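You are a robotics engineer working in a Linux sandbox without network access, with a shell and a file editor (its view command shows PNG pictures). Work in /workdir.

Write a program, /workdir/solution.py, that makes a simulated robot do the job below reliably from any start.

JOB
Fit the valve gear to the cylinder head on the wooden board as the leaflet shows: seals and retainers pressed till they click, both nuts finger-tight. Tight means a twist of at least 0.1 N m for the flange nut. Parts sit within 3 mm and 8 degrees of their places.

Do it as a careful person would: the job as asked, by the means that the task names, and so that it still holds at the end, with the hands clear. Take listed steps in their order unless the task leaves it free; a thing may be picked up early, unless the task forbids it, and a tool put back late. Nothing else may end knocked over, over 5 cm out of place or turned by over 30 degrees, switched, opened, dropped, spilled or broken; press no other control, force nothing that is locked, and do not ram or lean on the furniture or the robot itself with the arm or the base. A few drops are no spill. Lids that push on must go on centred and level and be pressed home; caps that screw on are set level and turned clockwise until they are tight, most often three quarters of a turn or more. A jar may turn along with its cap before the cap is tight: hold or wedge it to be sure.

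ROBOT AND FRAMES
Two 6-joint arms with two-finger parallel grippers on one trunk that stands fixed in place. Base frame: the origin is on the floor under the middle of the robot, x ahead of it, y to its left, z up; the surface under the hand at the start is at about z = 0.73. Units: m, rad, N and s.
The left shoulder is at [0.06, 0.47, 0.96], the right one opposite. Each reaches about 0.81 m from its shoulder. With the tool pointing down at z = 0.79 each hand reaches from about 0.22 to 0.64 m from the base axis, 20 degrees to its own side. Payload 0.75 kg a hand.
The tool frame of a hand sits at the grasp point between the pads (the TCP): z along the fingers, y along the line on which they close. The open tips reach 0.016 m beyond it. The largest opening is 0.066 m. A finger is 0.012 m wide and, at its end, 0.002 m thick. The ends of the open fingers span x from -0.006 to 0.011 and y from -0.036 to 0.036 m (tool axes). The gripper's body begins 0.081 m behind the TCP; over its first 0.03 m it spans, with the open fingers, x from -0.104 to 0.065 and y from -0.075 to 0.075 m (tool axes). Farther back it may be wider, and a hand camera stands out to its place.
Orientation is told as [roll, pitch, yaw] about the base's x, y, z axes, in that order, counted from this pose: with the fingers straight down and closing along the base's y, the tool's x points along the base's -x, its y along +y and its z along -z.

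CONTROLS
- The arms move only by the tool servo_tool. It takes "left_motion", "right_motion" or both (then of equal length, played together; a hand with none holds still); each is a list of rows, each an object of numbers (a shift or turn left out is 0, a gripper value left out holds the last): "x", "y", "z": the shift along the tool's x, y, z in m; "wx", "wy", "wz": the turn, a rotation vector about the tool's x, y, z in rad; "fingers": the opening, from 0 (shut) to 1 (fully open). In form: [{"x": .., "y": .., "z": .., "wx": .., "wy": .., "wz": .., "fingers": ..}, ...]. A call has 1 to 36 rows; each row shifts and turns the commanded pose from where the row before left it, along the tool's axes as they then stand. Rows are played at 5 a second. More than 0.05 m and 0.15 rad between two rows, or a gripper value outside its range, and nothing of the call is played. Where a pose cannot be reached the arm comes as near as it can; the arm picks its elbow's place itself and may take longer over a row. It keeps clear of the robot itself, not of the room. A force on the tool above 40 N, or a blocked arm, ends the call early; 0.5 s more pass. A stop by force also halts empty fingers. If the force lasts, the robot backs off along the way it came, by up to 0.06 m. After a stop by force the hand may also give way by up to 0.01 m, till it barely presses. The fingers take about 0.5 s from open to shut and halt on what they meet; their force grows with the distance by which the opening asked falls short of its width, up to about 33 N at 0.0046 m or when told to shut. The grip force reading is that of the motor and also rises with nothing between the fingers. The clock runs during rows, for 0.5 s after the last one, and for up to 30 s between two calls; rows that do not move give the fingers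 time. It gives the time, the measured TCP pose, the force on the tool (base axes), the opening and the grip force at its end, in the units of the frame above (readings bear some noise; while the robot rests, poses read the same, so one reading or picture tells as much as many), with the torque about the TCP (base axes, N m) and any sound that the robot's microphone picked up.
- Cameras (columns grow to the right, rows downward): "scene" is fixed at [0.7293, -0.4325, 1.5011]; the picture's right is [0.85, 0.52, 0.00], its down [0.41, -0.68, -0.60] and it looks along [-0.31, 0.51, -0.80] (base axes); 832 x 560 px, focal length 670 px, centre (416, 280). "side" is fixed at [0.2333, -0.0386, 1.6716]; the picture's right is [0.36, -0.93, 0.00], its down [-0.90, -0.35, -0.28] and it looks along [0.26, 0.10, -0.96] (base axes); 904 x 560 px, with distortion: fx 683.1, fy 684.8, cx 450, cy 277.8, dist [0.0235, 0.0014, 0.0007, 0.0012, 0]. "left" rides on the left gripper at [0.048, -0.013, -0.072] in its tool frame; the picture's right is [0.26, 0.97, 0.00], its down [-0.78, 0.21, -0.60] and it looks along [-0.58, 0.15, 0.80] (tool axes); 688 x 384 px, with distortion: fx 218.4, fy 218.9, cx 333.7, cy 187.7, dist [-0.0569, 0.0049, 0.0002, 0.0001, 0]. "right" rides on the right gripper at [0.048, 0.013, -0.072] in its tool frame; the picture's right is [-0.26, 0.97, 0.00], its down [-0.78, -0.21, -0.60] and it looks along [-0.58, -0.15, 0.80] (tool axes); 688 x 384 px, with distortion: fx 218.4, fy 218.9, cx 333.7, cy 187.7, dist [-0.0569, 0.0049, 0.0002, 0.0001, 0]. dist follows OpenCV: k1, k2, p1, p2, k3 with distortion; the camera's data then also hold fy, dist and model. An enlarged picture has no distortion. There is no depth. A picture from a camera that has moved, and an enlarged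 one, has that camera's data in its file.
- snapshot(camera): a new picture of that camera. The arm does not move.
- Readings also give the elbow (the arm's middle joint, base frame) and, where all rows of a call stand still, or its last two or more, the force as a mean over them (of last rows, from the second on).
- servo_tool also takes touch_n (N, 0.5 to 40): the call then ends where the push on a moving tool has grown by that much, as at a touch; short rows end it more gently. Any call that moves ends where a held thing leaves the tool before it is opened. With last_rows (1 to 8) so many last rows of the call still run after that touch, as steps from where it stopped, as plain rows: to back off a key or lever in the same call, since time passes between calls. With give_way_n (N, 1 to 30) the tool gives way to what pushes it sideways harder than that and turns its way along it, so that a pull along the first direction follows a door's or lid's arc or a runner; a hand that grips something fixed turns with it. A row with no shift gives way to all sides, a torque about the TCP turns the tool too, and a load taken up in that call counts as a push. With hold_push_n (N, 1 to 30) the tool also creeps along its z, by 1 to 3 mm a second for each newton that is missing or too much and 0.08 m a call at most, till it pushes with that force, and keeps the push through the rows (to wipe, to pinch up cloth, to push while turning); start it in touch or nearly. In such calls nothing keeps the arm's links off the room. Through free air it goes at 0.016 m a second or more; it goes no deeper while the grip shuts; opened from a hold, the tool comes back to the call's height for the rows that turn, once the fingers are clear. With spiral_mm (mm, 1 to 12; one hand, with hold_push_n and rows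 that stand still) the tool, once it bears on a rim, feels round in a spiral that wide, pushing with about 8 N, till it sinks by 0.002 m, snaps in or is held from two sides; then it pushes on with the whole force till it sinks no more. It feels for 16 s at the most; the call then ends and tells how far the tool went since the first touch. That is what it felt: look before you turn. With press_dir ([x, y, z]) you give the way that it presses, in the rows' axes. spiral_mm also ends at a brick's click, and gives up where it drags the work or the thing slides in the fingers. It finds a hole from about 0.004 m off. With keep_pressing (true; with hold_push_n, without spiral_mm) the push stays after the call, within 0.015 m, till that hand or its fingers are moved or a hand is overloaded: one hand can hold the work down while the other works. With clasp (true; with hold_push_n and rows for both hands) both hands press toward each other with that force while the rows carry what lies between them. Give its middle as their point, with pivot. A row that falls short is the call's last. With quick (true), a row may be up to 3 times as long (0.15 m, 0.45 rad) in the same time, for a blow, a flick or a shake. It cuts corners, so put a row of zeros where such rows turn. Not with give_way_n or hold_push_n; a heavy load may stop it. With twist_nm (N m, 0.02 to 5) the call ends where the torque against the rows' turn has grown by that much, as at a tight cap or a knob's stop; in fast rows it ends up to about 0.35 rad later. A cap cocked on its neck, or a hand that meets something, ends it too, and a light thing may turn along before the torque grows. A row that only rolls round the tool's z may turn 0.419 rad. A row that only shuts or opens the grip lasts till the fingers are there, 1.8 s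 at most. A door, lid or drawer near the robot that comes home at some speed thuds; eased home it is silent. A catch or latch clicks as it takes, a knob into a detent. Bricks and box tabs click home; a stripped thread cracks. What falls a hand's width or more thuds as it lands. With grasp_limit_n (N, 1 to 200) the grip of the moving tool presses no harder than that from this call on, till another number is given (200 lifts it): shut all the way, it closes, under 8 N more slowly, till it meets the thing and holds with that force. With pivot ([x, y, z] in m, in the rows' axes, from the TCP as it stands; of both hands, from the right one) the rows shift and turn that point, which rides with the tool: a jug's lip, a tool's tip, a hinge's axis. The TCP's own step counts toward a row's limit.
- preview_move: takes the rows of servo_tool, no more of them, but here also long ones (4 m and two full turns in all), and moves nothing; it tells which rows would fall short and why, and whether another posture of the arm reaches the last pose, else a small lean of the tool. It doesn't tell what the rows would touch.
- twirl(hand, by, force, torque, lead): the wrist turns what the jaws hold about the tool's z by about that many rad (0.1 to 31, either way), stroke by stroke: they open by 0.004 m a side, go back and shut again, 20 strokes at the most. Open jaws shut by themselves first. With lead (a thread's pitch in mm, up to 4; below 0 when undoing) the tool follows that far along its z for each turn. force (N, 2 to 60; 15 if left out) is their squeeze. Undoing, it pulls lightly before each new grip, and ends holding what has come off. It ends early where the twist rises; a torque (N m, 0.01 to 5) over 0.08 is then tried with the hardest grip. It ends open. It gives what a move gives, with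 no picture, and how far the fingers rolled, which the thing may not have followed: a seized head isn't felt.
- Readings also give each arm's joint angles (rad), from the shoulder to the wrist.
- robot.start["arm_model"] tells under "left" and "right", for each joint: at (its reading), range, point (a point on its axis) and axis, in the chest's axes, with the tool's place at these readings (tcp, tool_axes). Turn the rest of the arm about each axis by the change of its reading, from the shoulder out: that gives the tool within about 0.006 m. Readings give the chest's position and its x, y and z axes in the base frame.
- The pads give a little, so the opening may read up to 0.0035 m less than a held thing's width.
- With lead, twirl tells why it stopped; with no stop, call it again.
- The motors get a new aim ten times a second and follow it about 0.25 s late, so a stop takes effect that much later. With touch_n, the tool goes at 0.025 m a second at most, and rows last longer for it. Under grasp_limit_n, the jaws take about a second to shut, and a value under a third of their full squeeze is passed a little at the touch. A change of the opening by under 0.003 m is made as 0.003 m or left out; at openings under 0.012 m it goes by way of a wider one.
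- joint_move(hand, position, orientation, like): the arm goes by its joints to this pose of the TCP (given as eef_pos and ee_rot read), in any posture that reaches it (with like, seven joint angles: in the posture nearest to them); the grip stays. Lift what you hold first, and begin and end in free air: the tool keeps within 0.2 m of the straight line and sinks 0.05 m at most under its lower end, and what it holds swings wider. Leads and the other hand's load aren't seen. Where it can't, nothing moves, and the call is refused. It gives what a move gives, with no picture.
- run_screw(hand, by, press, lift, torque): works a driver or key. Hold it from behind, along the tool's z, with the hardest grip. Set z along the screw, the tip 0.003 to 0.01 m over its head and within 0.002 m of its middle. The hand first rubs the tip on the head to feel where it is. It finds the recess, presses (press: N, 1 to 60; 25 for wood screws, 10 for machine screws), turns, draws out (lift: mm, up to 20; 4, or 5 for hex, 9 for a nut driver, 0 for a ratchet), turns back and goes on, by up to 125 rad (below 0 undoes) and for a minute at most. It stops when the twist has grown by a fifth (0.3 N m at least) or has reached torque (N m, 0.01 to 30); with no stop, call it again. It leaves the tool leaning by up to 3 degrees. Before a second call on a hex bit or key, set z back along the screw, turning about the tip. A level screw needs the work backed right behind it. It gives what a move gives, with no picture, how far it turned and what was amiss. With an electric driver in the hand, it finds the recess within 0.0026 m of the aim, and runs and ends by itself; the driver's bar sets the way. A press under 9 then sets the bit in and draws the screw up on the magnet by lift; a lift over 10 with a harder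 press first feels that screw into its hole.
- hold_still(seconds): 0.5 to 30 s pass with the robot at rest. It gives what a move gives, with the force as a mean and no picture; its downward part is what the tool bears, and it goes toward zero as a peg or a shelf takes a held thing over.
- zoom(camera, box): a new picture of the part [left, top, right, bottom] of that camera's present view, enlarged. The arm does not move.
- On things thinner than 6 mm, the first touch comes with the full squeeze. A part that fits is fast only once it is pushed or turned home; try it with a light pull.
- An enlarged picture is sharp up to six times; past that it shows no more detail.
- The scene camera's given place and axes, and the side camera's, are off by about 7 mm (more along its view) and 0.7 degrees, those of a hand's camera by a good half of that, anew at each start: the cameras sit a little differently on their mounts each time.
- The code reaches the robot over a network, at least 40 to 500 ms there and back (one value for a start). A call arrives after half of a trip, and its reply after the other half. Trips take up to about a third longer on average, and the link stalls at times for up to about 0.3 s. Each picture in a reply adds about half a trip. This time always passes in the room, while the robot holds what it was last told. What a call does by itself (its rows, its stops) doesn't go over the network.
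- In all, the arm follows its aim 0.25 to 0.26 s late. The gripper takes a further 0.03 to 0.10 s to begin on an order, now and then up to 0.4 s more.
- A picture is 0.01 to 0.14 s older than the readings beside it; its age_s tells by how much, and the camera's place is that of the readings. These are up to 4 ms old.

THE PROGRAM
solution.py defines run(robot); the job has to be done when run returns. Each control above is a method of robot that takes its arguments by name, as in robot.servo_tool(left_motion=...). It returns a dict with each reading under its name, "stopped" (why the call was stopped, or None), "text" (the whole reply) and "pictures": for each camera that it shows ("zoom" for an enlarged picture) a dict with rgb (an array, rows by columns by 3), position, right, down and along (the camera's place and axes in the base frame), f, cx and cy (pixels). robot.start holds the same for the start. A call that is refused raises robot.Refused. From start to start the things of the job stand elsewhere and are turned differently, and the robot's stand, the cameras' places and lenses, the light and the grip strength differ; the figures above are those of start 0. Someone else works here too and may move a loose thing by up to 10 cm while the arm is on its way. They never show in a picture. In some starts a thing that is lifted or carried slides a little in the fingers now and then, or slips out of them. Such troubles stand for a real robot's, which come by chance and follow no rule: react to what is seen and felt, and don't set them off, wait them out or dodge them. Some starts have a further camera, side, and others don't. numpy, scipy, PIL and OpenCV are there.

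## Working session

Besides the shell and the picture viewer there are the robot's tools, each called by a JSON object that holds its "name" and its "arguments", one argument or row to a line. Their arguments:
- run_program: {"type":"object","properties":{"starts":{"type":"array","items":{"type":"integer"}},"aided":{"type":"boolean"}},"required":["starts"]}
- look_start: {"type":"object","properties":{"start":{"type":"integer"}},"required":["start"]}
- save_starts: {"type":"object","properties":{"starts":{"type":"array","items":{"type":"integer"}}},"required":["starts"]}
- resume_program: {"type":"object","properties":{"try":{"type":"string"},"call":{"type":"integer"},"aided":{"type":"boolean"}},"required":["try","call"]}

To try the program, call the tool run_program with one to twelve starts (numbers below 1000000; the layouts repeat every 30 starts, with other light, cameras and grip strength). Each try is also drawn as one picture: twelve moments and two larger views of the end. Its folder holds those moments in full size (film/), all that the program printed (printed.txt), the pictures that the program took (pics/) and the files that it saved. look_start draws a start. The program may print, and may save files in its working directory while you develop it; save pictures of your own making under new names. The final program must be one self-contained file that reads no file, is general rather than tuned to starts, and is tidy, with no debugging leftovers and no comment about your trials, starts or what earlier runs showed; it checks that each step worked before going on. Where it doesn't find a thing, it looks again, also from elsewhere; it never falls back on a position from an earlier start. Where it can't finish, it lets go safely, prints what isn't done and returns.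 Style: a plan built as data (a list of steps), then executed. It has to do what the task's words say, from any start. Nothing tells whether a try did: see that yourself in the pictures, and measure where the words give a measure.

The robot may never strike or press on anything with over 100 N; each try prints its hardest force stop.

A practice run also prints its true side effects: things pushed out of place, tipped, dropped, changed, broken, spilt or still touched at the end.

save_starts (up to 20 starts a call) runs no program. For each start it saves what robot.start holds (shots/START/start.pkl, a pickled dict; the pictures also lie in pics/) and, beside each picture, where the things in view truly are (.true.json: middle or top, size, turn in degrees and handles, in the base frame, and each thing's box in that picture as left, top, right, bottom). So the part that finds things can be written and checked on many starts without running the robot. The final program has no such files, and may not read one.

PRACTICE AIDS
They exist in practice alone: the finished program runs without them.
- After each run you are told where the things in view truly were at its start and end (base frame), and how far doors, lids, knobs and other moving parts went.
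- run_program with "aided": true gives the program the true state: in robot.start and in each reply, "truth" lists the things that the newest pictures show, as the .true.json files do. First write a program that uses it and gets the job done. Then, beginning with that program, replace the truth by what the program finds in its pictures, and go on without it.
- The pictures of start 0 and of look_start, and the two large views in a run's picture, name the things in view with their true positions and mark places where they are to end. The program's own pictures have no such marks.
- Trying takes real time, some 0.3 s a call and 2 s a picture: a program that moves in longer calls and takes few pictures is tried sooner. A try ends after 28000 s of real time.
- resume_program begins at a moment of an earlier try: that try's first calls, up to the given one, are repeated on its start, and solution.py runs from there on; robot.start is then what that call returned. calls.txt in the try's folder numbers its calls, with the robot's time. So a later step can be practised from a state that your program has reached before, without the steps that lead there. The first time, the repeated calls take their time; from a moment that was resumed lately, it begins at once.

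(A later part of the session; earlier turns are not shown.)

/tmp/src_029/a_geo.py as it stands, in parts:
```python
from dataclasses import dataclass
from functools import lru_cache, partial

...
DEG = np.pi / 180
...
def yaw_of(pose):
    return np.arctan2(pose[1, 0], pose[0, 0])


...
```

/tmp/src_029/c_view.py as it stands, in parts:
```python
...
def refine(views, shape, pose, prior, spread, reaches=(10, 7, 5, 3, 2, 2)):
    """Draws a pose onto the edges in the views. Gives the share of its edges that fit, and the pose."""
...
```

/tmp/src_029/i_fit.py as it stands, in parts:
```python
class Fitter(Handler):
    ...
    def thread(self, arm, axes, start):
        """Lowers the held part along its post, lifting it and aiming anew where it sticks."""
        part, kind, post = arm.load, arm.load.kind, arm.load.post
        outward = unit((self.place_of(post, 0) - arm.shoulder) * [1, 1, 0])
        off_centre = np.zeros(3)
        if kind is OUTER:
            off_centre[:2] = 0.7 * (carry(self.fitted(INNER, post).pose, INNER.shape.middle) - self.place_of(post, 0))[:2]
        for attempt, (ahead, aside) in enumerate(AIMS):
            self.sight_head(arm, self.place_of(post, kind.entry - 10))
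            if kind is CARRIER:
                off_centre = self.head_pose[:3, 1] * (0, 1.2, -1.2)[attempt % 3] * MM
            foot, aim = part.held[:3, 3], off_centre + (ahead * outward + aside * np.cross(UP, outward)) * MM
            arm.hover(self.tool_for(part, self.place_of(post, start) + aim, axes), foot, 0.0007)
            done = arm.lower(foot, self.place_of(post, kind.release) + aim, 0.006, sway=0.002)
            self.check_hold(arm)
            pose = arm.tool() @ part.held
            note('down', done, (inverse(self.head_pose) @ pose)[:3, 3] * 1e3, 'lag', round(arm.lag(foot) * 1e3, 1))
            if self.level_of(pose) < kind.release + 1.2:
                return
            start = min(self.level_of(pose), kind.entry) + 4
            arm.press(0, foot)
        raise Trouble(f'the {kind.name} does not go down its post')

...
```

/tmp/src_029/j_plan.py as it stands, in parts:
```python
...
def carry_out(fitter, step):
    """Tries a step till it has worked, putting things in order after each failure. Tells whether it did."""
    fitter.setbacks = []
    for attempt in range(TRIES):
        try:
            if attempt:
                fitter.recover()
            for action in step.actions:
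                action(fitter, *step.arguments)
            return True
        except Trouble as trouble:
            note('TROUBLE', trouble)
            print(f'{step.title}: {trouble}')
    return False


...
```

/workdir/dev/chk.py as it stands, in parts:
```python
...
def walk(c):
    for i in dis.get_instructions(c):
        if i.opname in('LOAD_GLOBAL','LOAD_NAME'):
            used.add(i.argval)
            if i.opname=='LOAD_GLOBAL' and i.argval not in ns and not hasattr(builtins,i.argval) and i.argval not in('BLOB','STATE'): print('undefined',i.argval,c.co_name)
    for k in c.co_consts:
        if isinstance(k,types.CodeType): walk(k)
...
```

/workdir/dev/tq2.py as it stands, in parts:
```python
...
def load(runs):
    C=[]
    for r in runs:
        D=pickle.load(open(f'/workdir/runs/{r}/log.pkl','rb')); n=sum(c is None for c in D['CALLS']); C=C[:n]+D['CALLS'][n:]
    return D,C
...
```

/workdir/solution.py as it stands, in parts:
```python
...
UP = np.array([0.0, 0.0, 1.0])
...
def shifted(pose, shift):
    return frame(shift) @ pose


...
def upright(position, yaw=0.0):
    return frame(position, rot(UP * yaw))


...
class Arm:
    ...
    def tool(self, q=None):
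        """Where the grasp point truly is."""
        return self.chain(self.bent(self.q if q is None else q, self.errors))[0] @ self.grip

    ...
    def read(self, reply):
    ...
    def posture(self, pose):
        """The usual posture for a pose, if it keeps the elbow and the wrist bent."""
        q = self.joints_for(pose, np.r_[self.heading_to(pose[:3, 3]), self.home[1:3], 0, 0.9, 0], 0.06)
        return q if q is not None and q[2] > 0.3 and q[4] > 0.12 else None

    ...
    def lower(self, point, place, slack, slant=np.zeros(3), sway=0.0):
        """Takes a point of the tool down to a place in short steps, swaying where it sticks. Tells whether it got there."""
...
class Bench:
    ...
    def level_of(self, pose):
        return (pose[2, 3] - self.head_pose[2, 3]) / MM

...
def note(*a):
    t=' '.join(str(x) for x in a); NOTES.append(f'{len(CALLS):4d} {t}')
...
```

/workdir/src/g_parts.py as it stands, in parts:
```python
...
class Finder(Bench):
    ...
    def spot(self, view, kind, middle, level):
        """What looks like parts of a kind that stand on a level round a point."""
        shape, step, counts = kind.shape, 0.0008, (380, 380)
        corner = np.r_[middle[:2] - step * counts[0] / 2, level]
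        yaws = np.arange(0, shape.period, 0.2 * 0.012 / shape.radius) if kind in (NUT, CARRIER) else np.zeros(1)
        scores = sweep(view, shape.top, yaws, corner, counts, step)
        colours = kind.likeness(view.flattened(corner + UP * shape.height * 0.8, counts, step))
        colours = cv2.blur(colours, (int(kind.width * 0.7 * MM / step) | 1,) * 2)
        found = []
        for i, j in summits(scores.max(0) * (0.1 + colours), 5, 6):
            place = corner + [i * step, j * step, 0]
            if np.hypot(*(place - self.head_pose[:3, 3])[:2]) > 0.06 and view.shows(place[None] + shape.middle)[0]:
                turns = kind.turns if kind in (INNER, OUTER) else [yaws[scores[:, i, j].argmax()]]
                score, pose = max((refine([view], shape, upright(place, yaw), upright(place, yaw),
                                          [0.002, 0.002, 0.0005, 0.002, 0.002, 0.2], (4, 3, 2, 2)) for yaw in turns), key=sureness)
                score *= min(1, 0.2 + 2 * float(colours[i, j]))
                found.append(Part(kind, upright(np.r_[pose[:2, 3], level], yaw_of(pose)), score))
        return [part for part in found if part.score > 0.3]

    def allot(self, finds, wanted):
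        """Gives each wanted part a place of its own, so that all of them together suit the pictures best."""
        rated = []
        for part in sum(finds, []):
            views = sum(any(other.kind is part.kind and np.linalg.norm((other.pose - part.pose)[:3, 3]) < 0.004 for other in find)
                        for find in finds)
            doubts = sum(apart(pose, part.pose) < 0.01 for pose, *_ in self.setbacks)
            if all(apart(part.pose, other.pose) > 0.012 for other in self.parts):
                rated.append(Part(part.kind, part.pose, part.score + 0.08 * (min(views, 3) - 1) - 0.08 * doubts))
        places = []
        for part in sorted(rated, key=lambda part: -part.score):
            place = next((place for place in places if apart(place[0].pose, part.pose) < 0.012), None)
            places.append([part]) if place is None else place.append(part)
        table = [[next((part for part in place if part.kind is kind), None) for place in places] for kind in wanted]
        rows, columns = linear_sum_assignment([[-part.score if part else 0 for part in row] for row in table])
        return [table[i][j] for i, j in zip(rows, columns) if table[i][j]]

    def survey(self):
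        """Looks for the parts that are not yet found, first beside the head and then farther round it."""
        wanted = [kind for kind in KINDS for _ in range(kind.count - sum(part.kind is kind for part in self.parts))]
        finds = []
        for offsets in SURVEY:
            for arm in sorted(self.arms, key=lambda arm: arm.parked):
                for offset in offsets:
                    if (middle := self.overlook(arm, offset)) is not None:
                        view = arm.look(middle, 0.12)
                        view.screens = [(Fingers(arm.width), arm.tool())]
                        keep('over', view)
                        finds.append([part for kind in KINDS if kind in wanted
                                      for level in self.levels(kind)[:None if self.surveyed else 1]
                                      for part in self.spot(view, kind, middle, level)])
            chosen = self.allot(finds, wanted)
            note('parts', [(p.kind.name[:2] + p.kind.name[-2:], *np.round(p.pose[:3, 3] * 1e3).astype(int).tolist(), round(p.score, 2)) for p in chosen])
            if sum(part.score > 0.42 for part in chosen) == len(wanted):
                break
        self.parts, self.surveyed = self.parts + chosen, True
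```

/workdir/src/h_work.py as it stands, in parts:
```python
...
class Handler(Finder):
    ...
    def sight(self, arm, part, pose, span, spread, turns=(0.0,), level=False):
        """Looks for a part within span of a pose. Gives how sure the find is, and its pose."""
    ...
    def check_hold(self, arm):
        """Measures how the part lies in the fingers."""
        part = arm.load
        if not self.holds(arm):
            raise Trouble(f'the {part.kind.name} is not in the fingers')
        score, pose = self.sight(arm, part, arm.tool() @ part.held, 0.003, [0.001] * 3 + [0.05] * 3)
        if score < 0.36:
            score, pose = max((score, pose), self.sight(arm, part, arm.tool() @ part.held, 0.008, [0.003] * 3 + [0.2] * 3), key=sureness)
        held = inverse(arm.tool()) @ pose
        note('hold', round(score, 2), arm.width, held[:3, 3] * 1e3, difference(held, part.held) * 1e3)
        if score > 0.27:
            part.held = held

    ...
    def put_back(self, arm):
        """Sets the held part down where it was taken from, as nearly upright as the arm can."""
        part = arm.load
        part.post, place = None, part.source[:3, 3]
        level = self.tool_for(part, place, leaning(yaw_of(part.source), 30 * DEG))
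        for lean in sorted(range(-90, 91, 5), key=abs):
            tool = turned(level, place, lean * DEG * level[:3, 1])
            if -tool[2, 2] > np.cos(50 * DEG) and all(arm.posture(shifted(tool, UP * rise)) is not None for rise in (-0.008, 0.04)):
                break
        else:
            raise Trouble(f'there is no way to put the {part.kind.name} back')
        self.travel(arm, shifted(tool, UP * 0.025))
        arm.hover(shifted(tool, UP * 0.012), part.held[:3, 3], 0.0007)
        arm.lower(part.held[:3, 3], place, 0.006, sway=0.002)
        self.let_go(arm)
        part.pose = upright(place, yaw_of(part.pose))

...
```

```bash
cd /workdir && cat dev/chk.py; grep -n "note(\|keep(" src/*.py | cut -c1-110; grep -n "surveyed\|def levels" src/*.py
```

```text
import ast,sys,builtins,dis,types,numpy,cv2
src=open(sys.argv[1]).read(); ns={'__name__':'__main__'}; code=compile(src,'s','exec'); exec(code,ns)
used=set()
def walk(c):
    for i in dis.get_instructions(c):
        if i.opname in('LOAD_GLOBAL','LOAD_NAME'):
            used.add(i.argval)
            if i.opname=='LOAD_GLOBAL' and i.argval not in ns and not hasattr(builtins,i.argval) and i.argval not in('BLOB','STATE'): print('undefined',i.argval,c.co_name)
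    for k in c.co_consts:
        if isinstance(k,types.CodeType): walk(k)
walk(code)
t=ast.parse(src); defs=set(); loads=set()
for n in ast.walk(t):
    if isinstance(n,ast.FunctionDef): defs.add(n.name)
    if isinstance(n,ast.Attribute): (defs if isinstance(n.ctx,ast.Store) else loads).add(n.attr)
    if isinstance(n,ast.ClassDef):
        for b in n.body:
            for m in ast.walk(b) if isinstance(b,(ast.Assign,ast.AnnAssign)) else ():
                if isinstance(m,ast.Name) and isinstance(m.ctx,ast.Store): defs.add(m.id)
for n in ast.walk(t):
    if isinstance(n,ast.Attribute) and isinstance(n.value,ast.Name) and n.value.id in('self','arm','part','kind','fitter','Fitter','view','shape','nut') and n.attr not in defs: print('attr?',n.value.id,n.attr,n.lineno)
if len(sys.argv)>2:
    print('unused globals',[k for k in ns if k not in used and not k.startswith('__')]); print('unused attrs',[d for d in defs if d not in loads and d not in used and not d.startswith('__')])
src/d_arm.py:224:            note('  hover', miss * 1e3)
src/g_parts.py:17:            note('search', [round(f[0], 2) for f in finds[-4:]])
src/g_parts.py:48:                    note('find head', round(score, 2), difference(pose, self.head_pose) * 1e
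src/g_parts.py:70:        if len(turns) > 1: note('ends', [round(f[0], 2) for f in finds])
src/g_parts.py:107:                        note('cal', k, round(score, 2), round(misfits.max(), 1))
src/g_parts.py:123:        keep('head', view, shape=self.head, fit=pose, score=score, prior=self.head_pose, sc
src/g_parts.py:124:        note('head', round(score, 2), difference(pose, self.head_pose) * 1e3)
src/g_parts.py:141:                    note('fingers', round(score, 2), difference(pose, np.eye(4)) * 1e3)
src/g_parts.py:209:                        keep('over', view)
src/g_parts.py:214:            note('parts', [(p.kind.name[:2] + p.kind.name[-2:], *np.round(p.pose[:3, 3] * 1
src/h_work.py:21:        keep(part.kind.name, view, shape=shape, fit=found, score=score, prior=pose, screens=v
src/h_work.py:57:        note('choose', kind.name, post, [(round(float(o[0]), 1), o[2].name[0], round(o[3] / D
src/h_work.py:91:                note('see', round(score, 2), round((height - self.board) * 1e3), difference(p
src/h_work.py:107:        note('  at', difference(arm.tool(), goal) * 1e3)
src/h_work.py:142:        note('hold', round(score, 2), arm.width, held[:3, 3] * 1e3, difference(held, part.he
src/h_work.py:191:        note('on post', round(score, 2), (inverse(self.head_pose) @ pose)[:3, 3] * 1e3, rotv
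src/i_fit.py:34:            note('bring', round(cost, 1), round(heading / DEG) % 360)
src/i_fit.py:60:            note('down', done, (inverse(self.head_pose) @ pose)[:3, 3] * 1e3, 'lag', round(arm
src/i_fit.py:77:        note('touch', (arm.place(TIP) - self.place_of(post, top)) * 1e3, arm.width)
src/i_fit.py:81:            note('press', force, (arm.place(TIP) - self.place_of(post, top)) * 1e3, arm.reply.
src/i_fit.py:82:        note('pressed', force, (arm.place(TIP) - self.place_of(post, top)) * 1e3, arm.reply.ge
src/i_fit.py:100:                note('nut', stroke, round(self.level_of(nut.pose), 1), 'slipped', round(slip 
src/i_fit.py:140:        note('turn', round(turn / DEG), np.array(twists) * 100, arm.width, (arm.tool() @ inve
src/j_plan.py:35:            note('TROUBLE', trouble)
src/f_cell.py:10:        self.parts, self.setbacks, self.surveyed = [], [], False
src/g_parts.py:159:    def levels(self, kind):
src/g_parts.py:211:                                      for level in self.levels(kind)[:None if self.surveyed else 1]
src/g_parts.py:217:        self.parts, self.surveyed = self.parts + chosen, True
```

```bash
cd /workdir/dev && sed -i 's/part.score > 0.42 for part in chosen/part.score > 0.45 for part in chosen/' ../src/g_parts.py && ls ../runs/029_start22 && cat > t53.py <<'EOF'
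from lib import *
for run in sorted(glob.glob('/workdir/runs/%s_start*'%sys.argv[1])):
    D=pickle.load(open(run+'/log.pkl','rb')); head=None; ang={}
    for l in D['LOG']:
        if l['tag']=='head': head=l['fit']
        if l['tag']=='flange nut' and head is not None: ang[l['call']]=(yaw_of(l['fit'])-yaw_of(head))/DEG%60
    rows=[]
    for n in D['NOTES']:
        p=n.split()
        if p[1]=='MARK' or p[1]=='DONE':
            if rows: print(run[-7:],' '.join(rows[-7:]))
            rows=[]
        elif p[1]=='nut': rows.append('<%.0f°>'%ang[int(p[0])])
        elif p[1]=='turn': rows.append('t%s %s w%.1f'%(p[2],[int(float(x)) for x in n.split('[')[1].split(']')[0].split()],float(n.split(']')[1].split()[0])*1e3))
EOF
python3 t53.py 029
```

```text
calls.txt
film
film.png
log.pkl
notes.txt
pics
printed.txt
solution.py
start13 <25°> t40 [0, 0, -3, -10] w13.0 <45°> t40 [-6, -6, -1, 3] w13.0 <5°> t40 [8, 14, 32, 29] w14.5 <42°>
start13 <10°> t40 [-5, 0, 6, 1] w13.0 <30°> t40 [2, 5, 29, 40] w13.6 <56°> t19 [38, 29] w14.8 <55°>
start22 <26°> t39 [7, 5, 8, 16] w13.3 <49°> t20 [23, 24] w14.7 <48°> t20 [28, 31] w14.7 <47°>
start22 <11°> t40 [-8, -1, 0, -1] w13.3 <31°> t39 [6, 7, 22, 34] w13.6 <59°> t13 [32, 29] w14.3 <59°>
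start23 <23°> t40 [7, 7, 4, -10] w13.2 <44°> t40 [-4, -1, 1, 5] w13.2 <4°> t29 [12, 29, 18] w15.0 <46°>
start23 <8°> t37 [-3, -1, 3, 1] w13.2 <31°> t39 [-1, 5, 25, 36] w13.6 <58°> t13 [39, 31] w14.1 <57°>
start25 <23°> t40 [10, 8, 2, 1] w13.3 <43°> t40 [-5, -1, 1, 2] w13.3 <4°> t40 [10, 13, 23, 29] w14.8 <42°>
start25 <11°> t40 [2, 1, 4, 6] w13.3 <31°> t40 [9, 6, 24, 29] w13.7 <59°> t14 [33, 32] w14.4 <59°>
start26 <44°> t40 [-9, -1, -1, 3] w13.1 <4°> t30 [8, 18, 28] w13.8 <42°> t19 [27, 30] w14.7 <41°>
start26 <11°> t40 [-1, -2, -2, -7] w13.1 <12°> t29 [9, 21, 16] w14.7 <58°> t13 [34, 31] w14.4 <58°>
start27 <23°> t40 [6, -7, -4, -7] w12.9 <43°> t40 [-10, -5, -3, -3] w12.9 <4°> t39 [9, 12, 36, 36] w14.4 <40°>
start27 <14°> t40 [-1, -9, -10, -17] w14.4 <29°> t39 [-11, -8, 15, 21] w13.7 <58°> t19 [38, 31] w14.4 <55°>
```

```bash
cd /workdir && python3 - <<'EOF'
def sub(f,a,b):
    s=open(f).read(); assert s.count(a)==1,(f,a,s.count(a)); open(f,'w').write(s.replace(a,b))
sub('src/i_fit.py',"done = arm.lower(foot,","arm.lower(foot,")
sub('src/i_fit.py',"note('down', done, ","note('down', self.level_of(pose) < kind.release + 1.2, ")
sub('src/g_parts.py',"        if len(turns) > 1: note('ends', [round(f[0], 2) for f in finds])\n","")
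sub('src/j_plan.py',"except Trouble as trouble:","except (Trouble, ValueError, cv2.error) as trouble:")
sub('src/a_geo.py','from dataclasses import dataclass\n','''"""Fits the valve gear to the cylinder head: seats, seals, springs, retainers, rocker carrier and flange nuts.

Things are found by fitting models of their edges to pictures. The hands' cameras first look at the head from
several sides, which shows the errors of the arms' readings. Each part is then picked up, measured in the fingers,
lowered along its post and looked at again. Seals and retainers are pressed till a click is heard, and the nuts are
turned till they stay behind the twisting fingers.
"""
from dataclasses import dataclass
''')
EOF
cat > dev/final.sh <<'EOF'
#!/bin/bash
cd /workdir; cat src/[a-y]_*.py | grep -v -E '^\s*(note|keep)\(' | python3 -c "import sys; print(sys.stdin.read().rstrip())" > solution.py; python3 dev/chk.py solution.py u
EOF
chmod +x dev/final.sh; dev/final.sh; wc solution.py; python3 -m pyflakes solution.py 2>&1 | head; awk 'length>130{print FILENAME": "FNR": "length}' solution.py; grep -n -i -E "note|open\(|pickle|truth|trial|start [0-9]|debug|print" solution.py; python3 - <<'EOF'
import ast
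t=ast.parse(open('/workdir/solution.py').read())
for f in ast.walk(t):
    if isinstance(f,ast.FunctionDef):
        st={n.id for n in ast.walk(f) if isinstance(n,ast.Name) and isinstance(n.ctx,ast.Store)}|{a.arg for a in f.args.args}
        ld={n.id for n in ast.walk(f) if isinstance(n,ast.Name) and isinstance(n.ctx,ast.Load)}
        u=st-ld-{'_','self'}
        if u: print(f.name,f.lineno,u)
EOF
```

```text
unused globals ['run']
unused attrs ['field', 'run', 'misfits']
 1663 10361 83320 solution.py
python3.13: No module named pyflakes
solution.py: 1203: 131
solution.py: 1379: 137
solution.py: 1403: 132
529:        trial = max((refine(views, shape, shifted(best[1], step * way), prior, spread, (6, 4, 3, 2, 2)) for way in ways),
531:        if trial[0] < best[0] + 0.01:
533:        best = trial
1651:            print(f'{step.title}: {trouble}')
1663:    print('Not done: ' + ', '.join(step.title for step in plan) if plan else 'The valve gear is fitted.')
outline 257 {'eye'}
outline 305 {'eye'}
outline 333 {'eye'}
```

```bash
cd /workdir && python3 - <<'EOF'
def sub(f,a,b):
    s=open(f).read(); assert s.count(a)==1,(f,a,s.count(a)); open(f,'w').write(s.replace(a,b))
sub('src/c_view.py','''        trial = max((refine(views, shape, shifted(best[1], step * way), prior, spread, (6, 4, 3, 2, 2)) for way in ways),
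                    key=sureness)
        if trial[0] < best[0] + 0.01:
            break
        best = trial
''','''        rival = max((refine(views, shape, shifted(best[1], step * way), prior, spread, (6, 4, 3, 2, 2)) for way in ways),
                    key=sureness)
        if rival[0] < best[0] + 0.01:
            break
        best = rival
''')
sub('src/g_parts.py','''            views = sum(any(other.kind is part.kind and np.linalg.norm((other.pose - part.pose)[:3, 3]) < 0.004 for other in find)
                        for find in finds)
''','''            views = sum(any(other.kind is part.kind and np.linalg.norm((other.pose - part.pose)[:3, 3]) < 0.004
                            for other in find) for find in finds)
''')
sub('src/h_work.py','''            score, pose = max((score, pose), self.sight(arm, part, arm.tool() @ part.held, 0.008, [0.003] * 3 + [0.2] * 3), key=sureness)
''','''            wider = self.sight(arm, part, arm.tool() @ part.held, 0.008, [0.003] * 3 + [0.2] * 3)
            score, pose = max((score, pose), wider, key=sureness)
''')
sub('src/h_work.py','''            if -tool[2, 2] > np.cos(50 * DEG) and all(arm.posture(shifted(tool, UP * rise)) is not None for rise in (-0.008, 0.04)):
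''','''            reached = all(arm.posture(shifted(tool, UP * rise)) is not None for rise in (-0.008, 0.04))
            if reached and -tool[2, 2] > np.cos(50 * DEG):
''')
EOF
dev/final.sh; awk 'length>130{print FILENAME": "FNR": "length}' solution.py; rm -rf /tmp/src_031; cp -r src /tmp/src_031; cp solution.py /tmp/final_031.py; sed -n '1,22p;1480,1670p' solution.py
```

```text
unused globals ['run']
unused attrs ['misfits', 'run', 'field']
solution.py: 1203: 131
"""Fits the valve gear to the cylinder head: seats, seals, springs, retainers, rocker carrier and flange nuts.

Things are found by fitting models of their edges to pictures. The hands' cameras first look at the head from
several sides, which shows the errors of the arms' readings. Each part is then picked up, measured in the fingers,
lowered along its post and looked at again. Seals and retainers are pressed till a click is heard, and the nuts are
turned till they stay behind the twisting fingers.
"""
from dataclasses import dataclass
from functools import lru_cache, partial

import cv2
import numpy as np
from scipy.optimize import least_squares, linear_sum_assignment
from scipy.spatial import ConvexHull
from scipy.spatial.transform import Rotation

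MM = 1e-3
DEG = np.pi / 180
UP = np.array([0.0, 0.0, 1.0])
FINGERS_DOWN = np.diag([-1.0, 1.0, -1.0])
TABLE, BOARD = 0.73, 0.012
WIDE = 0.066
        part = self.fitted(kind, post)
        if part is not None and self.inspect(part):
            return
        if part in self.parts:
            arm = self.regrip(part)
            axes, start = arm.tool()[:3, :3], self.level_of(part.pose) + 4
        else:
            part, arm, tilt = self.choose(kind, post)
            self.pick(arm, part, tilt)
            part.post = post
            axes, start = self.bring(arm), kind.entry + 4
        self.thread(arm, axes, start)
        self.let_go(arm)
        self.rise_to(arm, max(kind.seated + kind.shape.height / MM + 8, 35))
        self.sight_head(arm, self.place_of(post, 30))
        score, pose = self.find_on_post(arm, part, kind.seated)
        if score > 0.35 and self.is_seated(kind, pose):
            part.pose = pose
        elif not self.inspect(part):
            raise Trouble(f'the {kind.name} is not seen in its place')

    def bring(self, arm):
        """Takes the held part over its post. Gives the tool's axes that suit its way down, as it lies in the fingers."""
        part, axes = arm.load, None
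        for _ in range(3):
            grasp = inverse(part.held)
            grasp = upright([0, 0, 0], np.arctan2(grasp[0, 1], grasp[1, 1])) @ grasp
            cost, heading = self.post_stance(arm, part.kind, part.post, grasp)
            if cost > 12:
                raise Trouble(f'the {part.kind.name} lies badly in the fingers')
            axes, before = rot(UP * heading) @ grasp[:3, :3], part.held
            self.travel(arm, self.tool_for(part, self.place_of(part.post, part.kind.entry + 16), axes))
            self.check_hold(arm)
            if before[:3, 2] @ part.held[:3, 2] > np.cos(4 * DEG):
                break
        return axes

    def thread(self, arm, axes, start):
        """Lowers the held part along its post, lifting it and aiming anew where it sticks."""
        part, kind, post = arm.load, arm.load.kind, arm.load.post
        outward = unit((self.place_of(post, 0) - arm.shoulder) * [1, 1, 0])
        off_centre = np.zeros(3)
        if kind is OUTER:
            off_centre[:2] = 0.7 * (carry(self.fitted(INNER, post).pose, INNER.shape.middle) - self.place_of(post, 0))[:2]
        for attempt, (ahead, aside) in enumerate(AIMS):
            self.sight_head(arm, self.place_of(post, kind.entry - 10))
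            if kind is CARRIER:
                off_centre = self.head_pose[:3, 1] * (0, 1.2, -1.2)[attempt % 3] * MM
            foot, aim = part.held[:3, 3], off_centre + (ahead * outward + aside * np.cross(UP, outward)) * MM
            arm.hover(self.tool_for(part, self.place_of(post, start) + aim, axes), foot, 0.0007)
            arm.lower(foot, self.place_of(post, kind.release) + aim, 0.006, sway=0.002)
            self.check_hold(arm)
            pose = arm.tool() @ part.held
            if self.level_of(pose) < kind.release + 1.2:
                return
            start = min(self.level_of(pose), kind.entry) + 4
            arm.press(0, foot)
        raise Trouble(f'the {kind.name} does not go down its post')

    def press(self, kind, post):
        """Presses a part home, a fingertip on each side of the stem, till it clicks."""
        part, (arm, tilt, heading) = self.fitted(kind, post), self.stand_by(kind, post)
        axes, top = leaning(heading, tilt), self.level_of(part.pose) + kind.shape.height / MM
        self.travel(arm, frame(self.place_of(post, top + 16) - axes @ TIP, axes), 0.02)
        self.sight_head(arm, self.place_of(post, 30))
        arm.hover(frame(self.place_of(post, top + 5) - axes @ TIP, axes), TIP, 0.001)
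        arm.set_fingers(0.0073 if kind is SEAL else 0.013)
        if arm.lower(TIP, self.place_of(post, top - 3), 0.003):
            raise Trouble(f'the fingers missed the {kind.name}')
        for force in range(8, 45, 4):
            if not arm.press(force, TIP) or self.link.clicks > part.clicks:
                break
        arm.press(0, TIP)
        self.rise_to(arm, top + 10)
        arm.set_fingers(0.02)
        if self.link.clicks == part.clicks:
            raise Trouble(f'the {kind.name} did not click')

    def tighten(self, kind, post):
        """Runs a nut down in strokes about its own axis, till it stays behind the twisting fingers."""
        nut, tilt, opening, anchor = self.fitted(kind, post), 35 * DEG, 0.026, self.place_of(post, 0)
        arm = min(self.arms, key=lambda arm: np.linalg.norm(anchor - arm.shoulder))
        middle = arm.heading_to(anchor)
        self.travel(arm, upright(nut.pose[:3, 3] + UP * 0.02, middle + 30 * DEG) @ kind.grasp(tilt), opening)
        friction, twist, near, slips = 0.0, 0.0, False, 0
        for stroke in range(70):
            self.sight_head(arm, nut.pose[:3, 3])
            if near or stroke % 3 == 0:
                slip = self.sight_nut(arm, nut)
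                if near and slip > 10 * DEG and twist > 0.12:
                    slips += 1
                    if twist > 0.24 or slips == 3:
                        return
                near = self.level_of(nut.pose) < NUT_HOME + 1.3
            heading = middle + 15 * DEG + wrapped(yaw_of(nut.pose) + 15 * DEG - middle, kind.shape.period)
            goal = upright(nut.pose[:3, 3], heading) @ kind.grasp(tilt)
            if stroke == 0:
                arm.hover(shifted(goal, UP * 0.011), TIP, 0.001)
                arm.lower(TIP, carry(goal, TIP), 0.005)
            arm.hover(goal, TIP, 0.0012)
            arm.set_fingers(0)
            if arm.width < kind.width * MM - 0.004:
                raise Trouble('the fingers missed the nut')
            # The loose head follows the hand, so each stroke steers it back to where it stood.
            pull = np.r_[np.clip(0.6 * (anchor - self.place_of(post, 0))[:2], -0.003, 0.003), -0.002]
            turn = min(40 * DEG, heading - middle + 42 * DEG) if near else heading - middle + 30 * DEG
            turn, twist = self.turn_nut(arm, nut, turn, pull, 4 if near else 1, friction)
            arm.set_fingers(opening)
            arm.move(arm.arc(nut.pose[:3, 3], turn if near else kind.shape.period))
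            friction = abs(arm.twist())
        raise Trouble('the nut does not come tight')

    def sight_nut(self, arm, nut):
        """Measures a nut on its stud anew. Gives how far it has turned less than was thought."""
        prior = upright(self.place_of(nut.post, self.level_of(nut.pose)), yaw_of(nut.pose))
        score, pose = self.sight(arm, nut, prior, 0.003, [0.001, 0.001, 0.002, 0.02, 0.02, 0.3], NUT.turns)
        if score < 0.3:
            raise Trouble('the nut is not seen on its stud')
        nut.pose = upright(pose[:3, 3], yaw_of(pose))
        return (yaw_of(pose) - yaw_of(prior) + 10 * DEG) % NUT.shape.period - 10 * DEG

    def turn_nut(self, arm, nut, angle, shift, stages, friction):
        """Turns the gripped nut clockwise, stopping once it has resisted twice. Gives the turn and the highest twist."""
        centre, start, twists = nut.pose[:3, 3], arm.tool(), []
        while len(twists) < stages and sum(twist > 0.15 for twist in twists) < 2:
            arm.follow(arm.rows(arm.arc(centre + shift * len(twists) / stages, -angle / stages, shift / stages)) + [STILL])
            twists.append(arm.twist() - friction)
        turn = -difference(arm.tool(), start)[5]
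        nut.pose = upright(centre - UP * PITCH * turn / (2 * np.pi), yaw_of(nut.pose) - turn)
        return turn, max(twists)

    def withdraw(self):
        """Takes both hands aside, empty."""
        for arm in self.arms:
            if arm.load is not None:
                self.put_back(arm)
            self.clear(arm)


# ---------------------------------------------------------------- the plan

@dataclass(frozen=True)
class Step:
    title: str
    actions: tuple
    arguments: tuple = ()


def make_plan():
    """Getting ready, the leaflet's steps in their order, and clearing the hands."""
    plan = [Step('find the cylinder head', (Fitter.find_head, Fitter.calibrate)),
            Step('measure the left fingers', (Fitter.find_fingers,), (0,)),
            Step('measure the right fingers', (Fitter.find_fingers,), (1,))]
    put, click, screw = (Fitter.fit,), (Fitter.fit, Fitter.press), (Fitter.fit, Fitter.tighten)
    for kind, posts, actions in ((SEAT, Head.STEMS, put), (SEAL, Head.STEMS, click), (INNER, Head.STEMS, put),
                                 (OUTER, Head.STEMS, put), (RETAINER, Head.STEMS, click), (CARRIER, [(0.0, 0.0)], put),
                                 (NUT, Head.STUDS, screw)):
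        plan += [Step(f'fit {kind.name} {number} of {kind.count}', actions, (kind, post))
                 for number, post in enumerate(posts[::-1], 1)]
    return plan + [Step('take the hands clear', (Fitter.withdraw,))]


def carry_out(fitter, step):
    """Tries a step till it has worked, putting things in order after each failure. Tells whether it did."""
    fitter.setbacks = []
    for attempt in range(TRIES):
        try:
            if attempt:
                fitter.recover()
            for action in step.actions:
                action(fitter, *step.arguments)
            return True
        except (Trouble, ValueError, cv2.error) as trouble:
            print(f'{step.title}: {trouble}')
    return False


def run(robot):
    fitter, plan = Fitter(robot), make_plan()
    while plan and carry_out(fitter, plan[0]):
        plan.pop(0)
    if len(plan) > 1:
        carry_out(fitter, Step('let go', (Fitter.recover,)))
        if carry_out(fitter, plan[-1]):
            plan.pop()
    print('Not done: ' + ', '.join(step.title for step in plan) if plan else 'The valve gear is fitted.')
```

```bash
cd /workdir && sed -n '1203p' solution.py
```

```text
                                          [0.002, 0.002, 0.0005, 0.002, 0.002, 0.2], (4, 3, 2, 2)) for yaw in turns), key=sureness)
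```

```bash
cd /workdir && python3 - <<'EOF'
def sub(f,a,b):
    s=open(f).read(); assert s.count(a)==1,(f,a,s.count(a)); open(f,'w').write(s.replace(a,b))
sub('src/g_parts.py','''                score, pose = max((refine([view], shape, upright(place, yaw), upright(place, yaw),
                                          [0.002, 0.002, 0.0005, 0.002, 0.002, 0.2], (4, 3, 2, 2)) for yaw in turns), key=sureness)
''','''                guesses, spread = [upright(place, yaw) for yaw in turns], [0.002, 0.002, 0.0005, 0.002, 0.002, 0.2]
                score, pose = max((refine([view], shape, guess, guess, spread, (4, 3, 2, 2)) for guess in guesses), key=sureness)
''')
EOF
dev/final.sh; awk 'length>130{print FILENAME": "FNR": "length}' solution.py; rm -rf /tmp/src_031; cp -r src /tmp/src_031; cp solution.py /tmp/final_031.py; md5sum solution.py
```

```text
unused globals ['run']
unused attrs ['run', 'field', 'misfits']
bba946772cdb9316363641741278a7dc  solution.py
```

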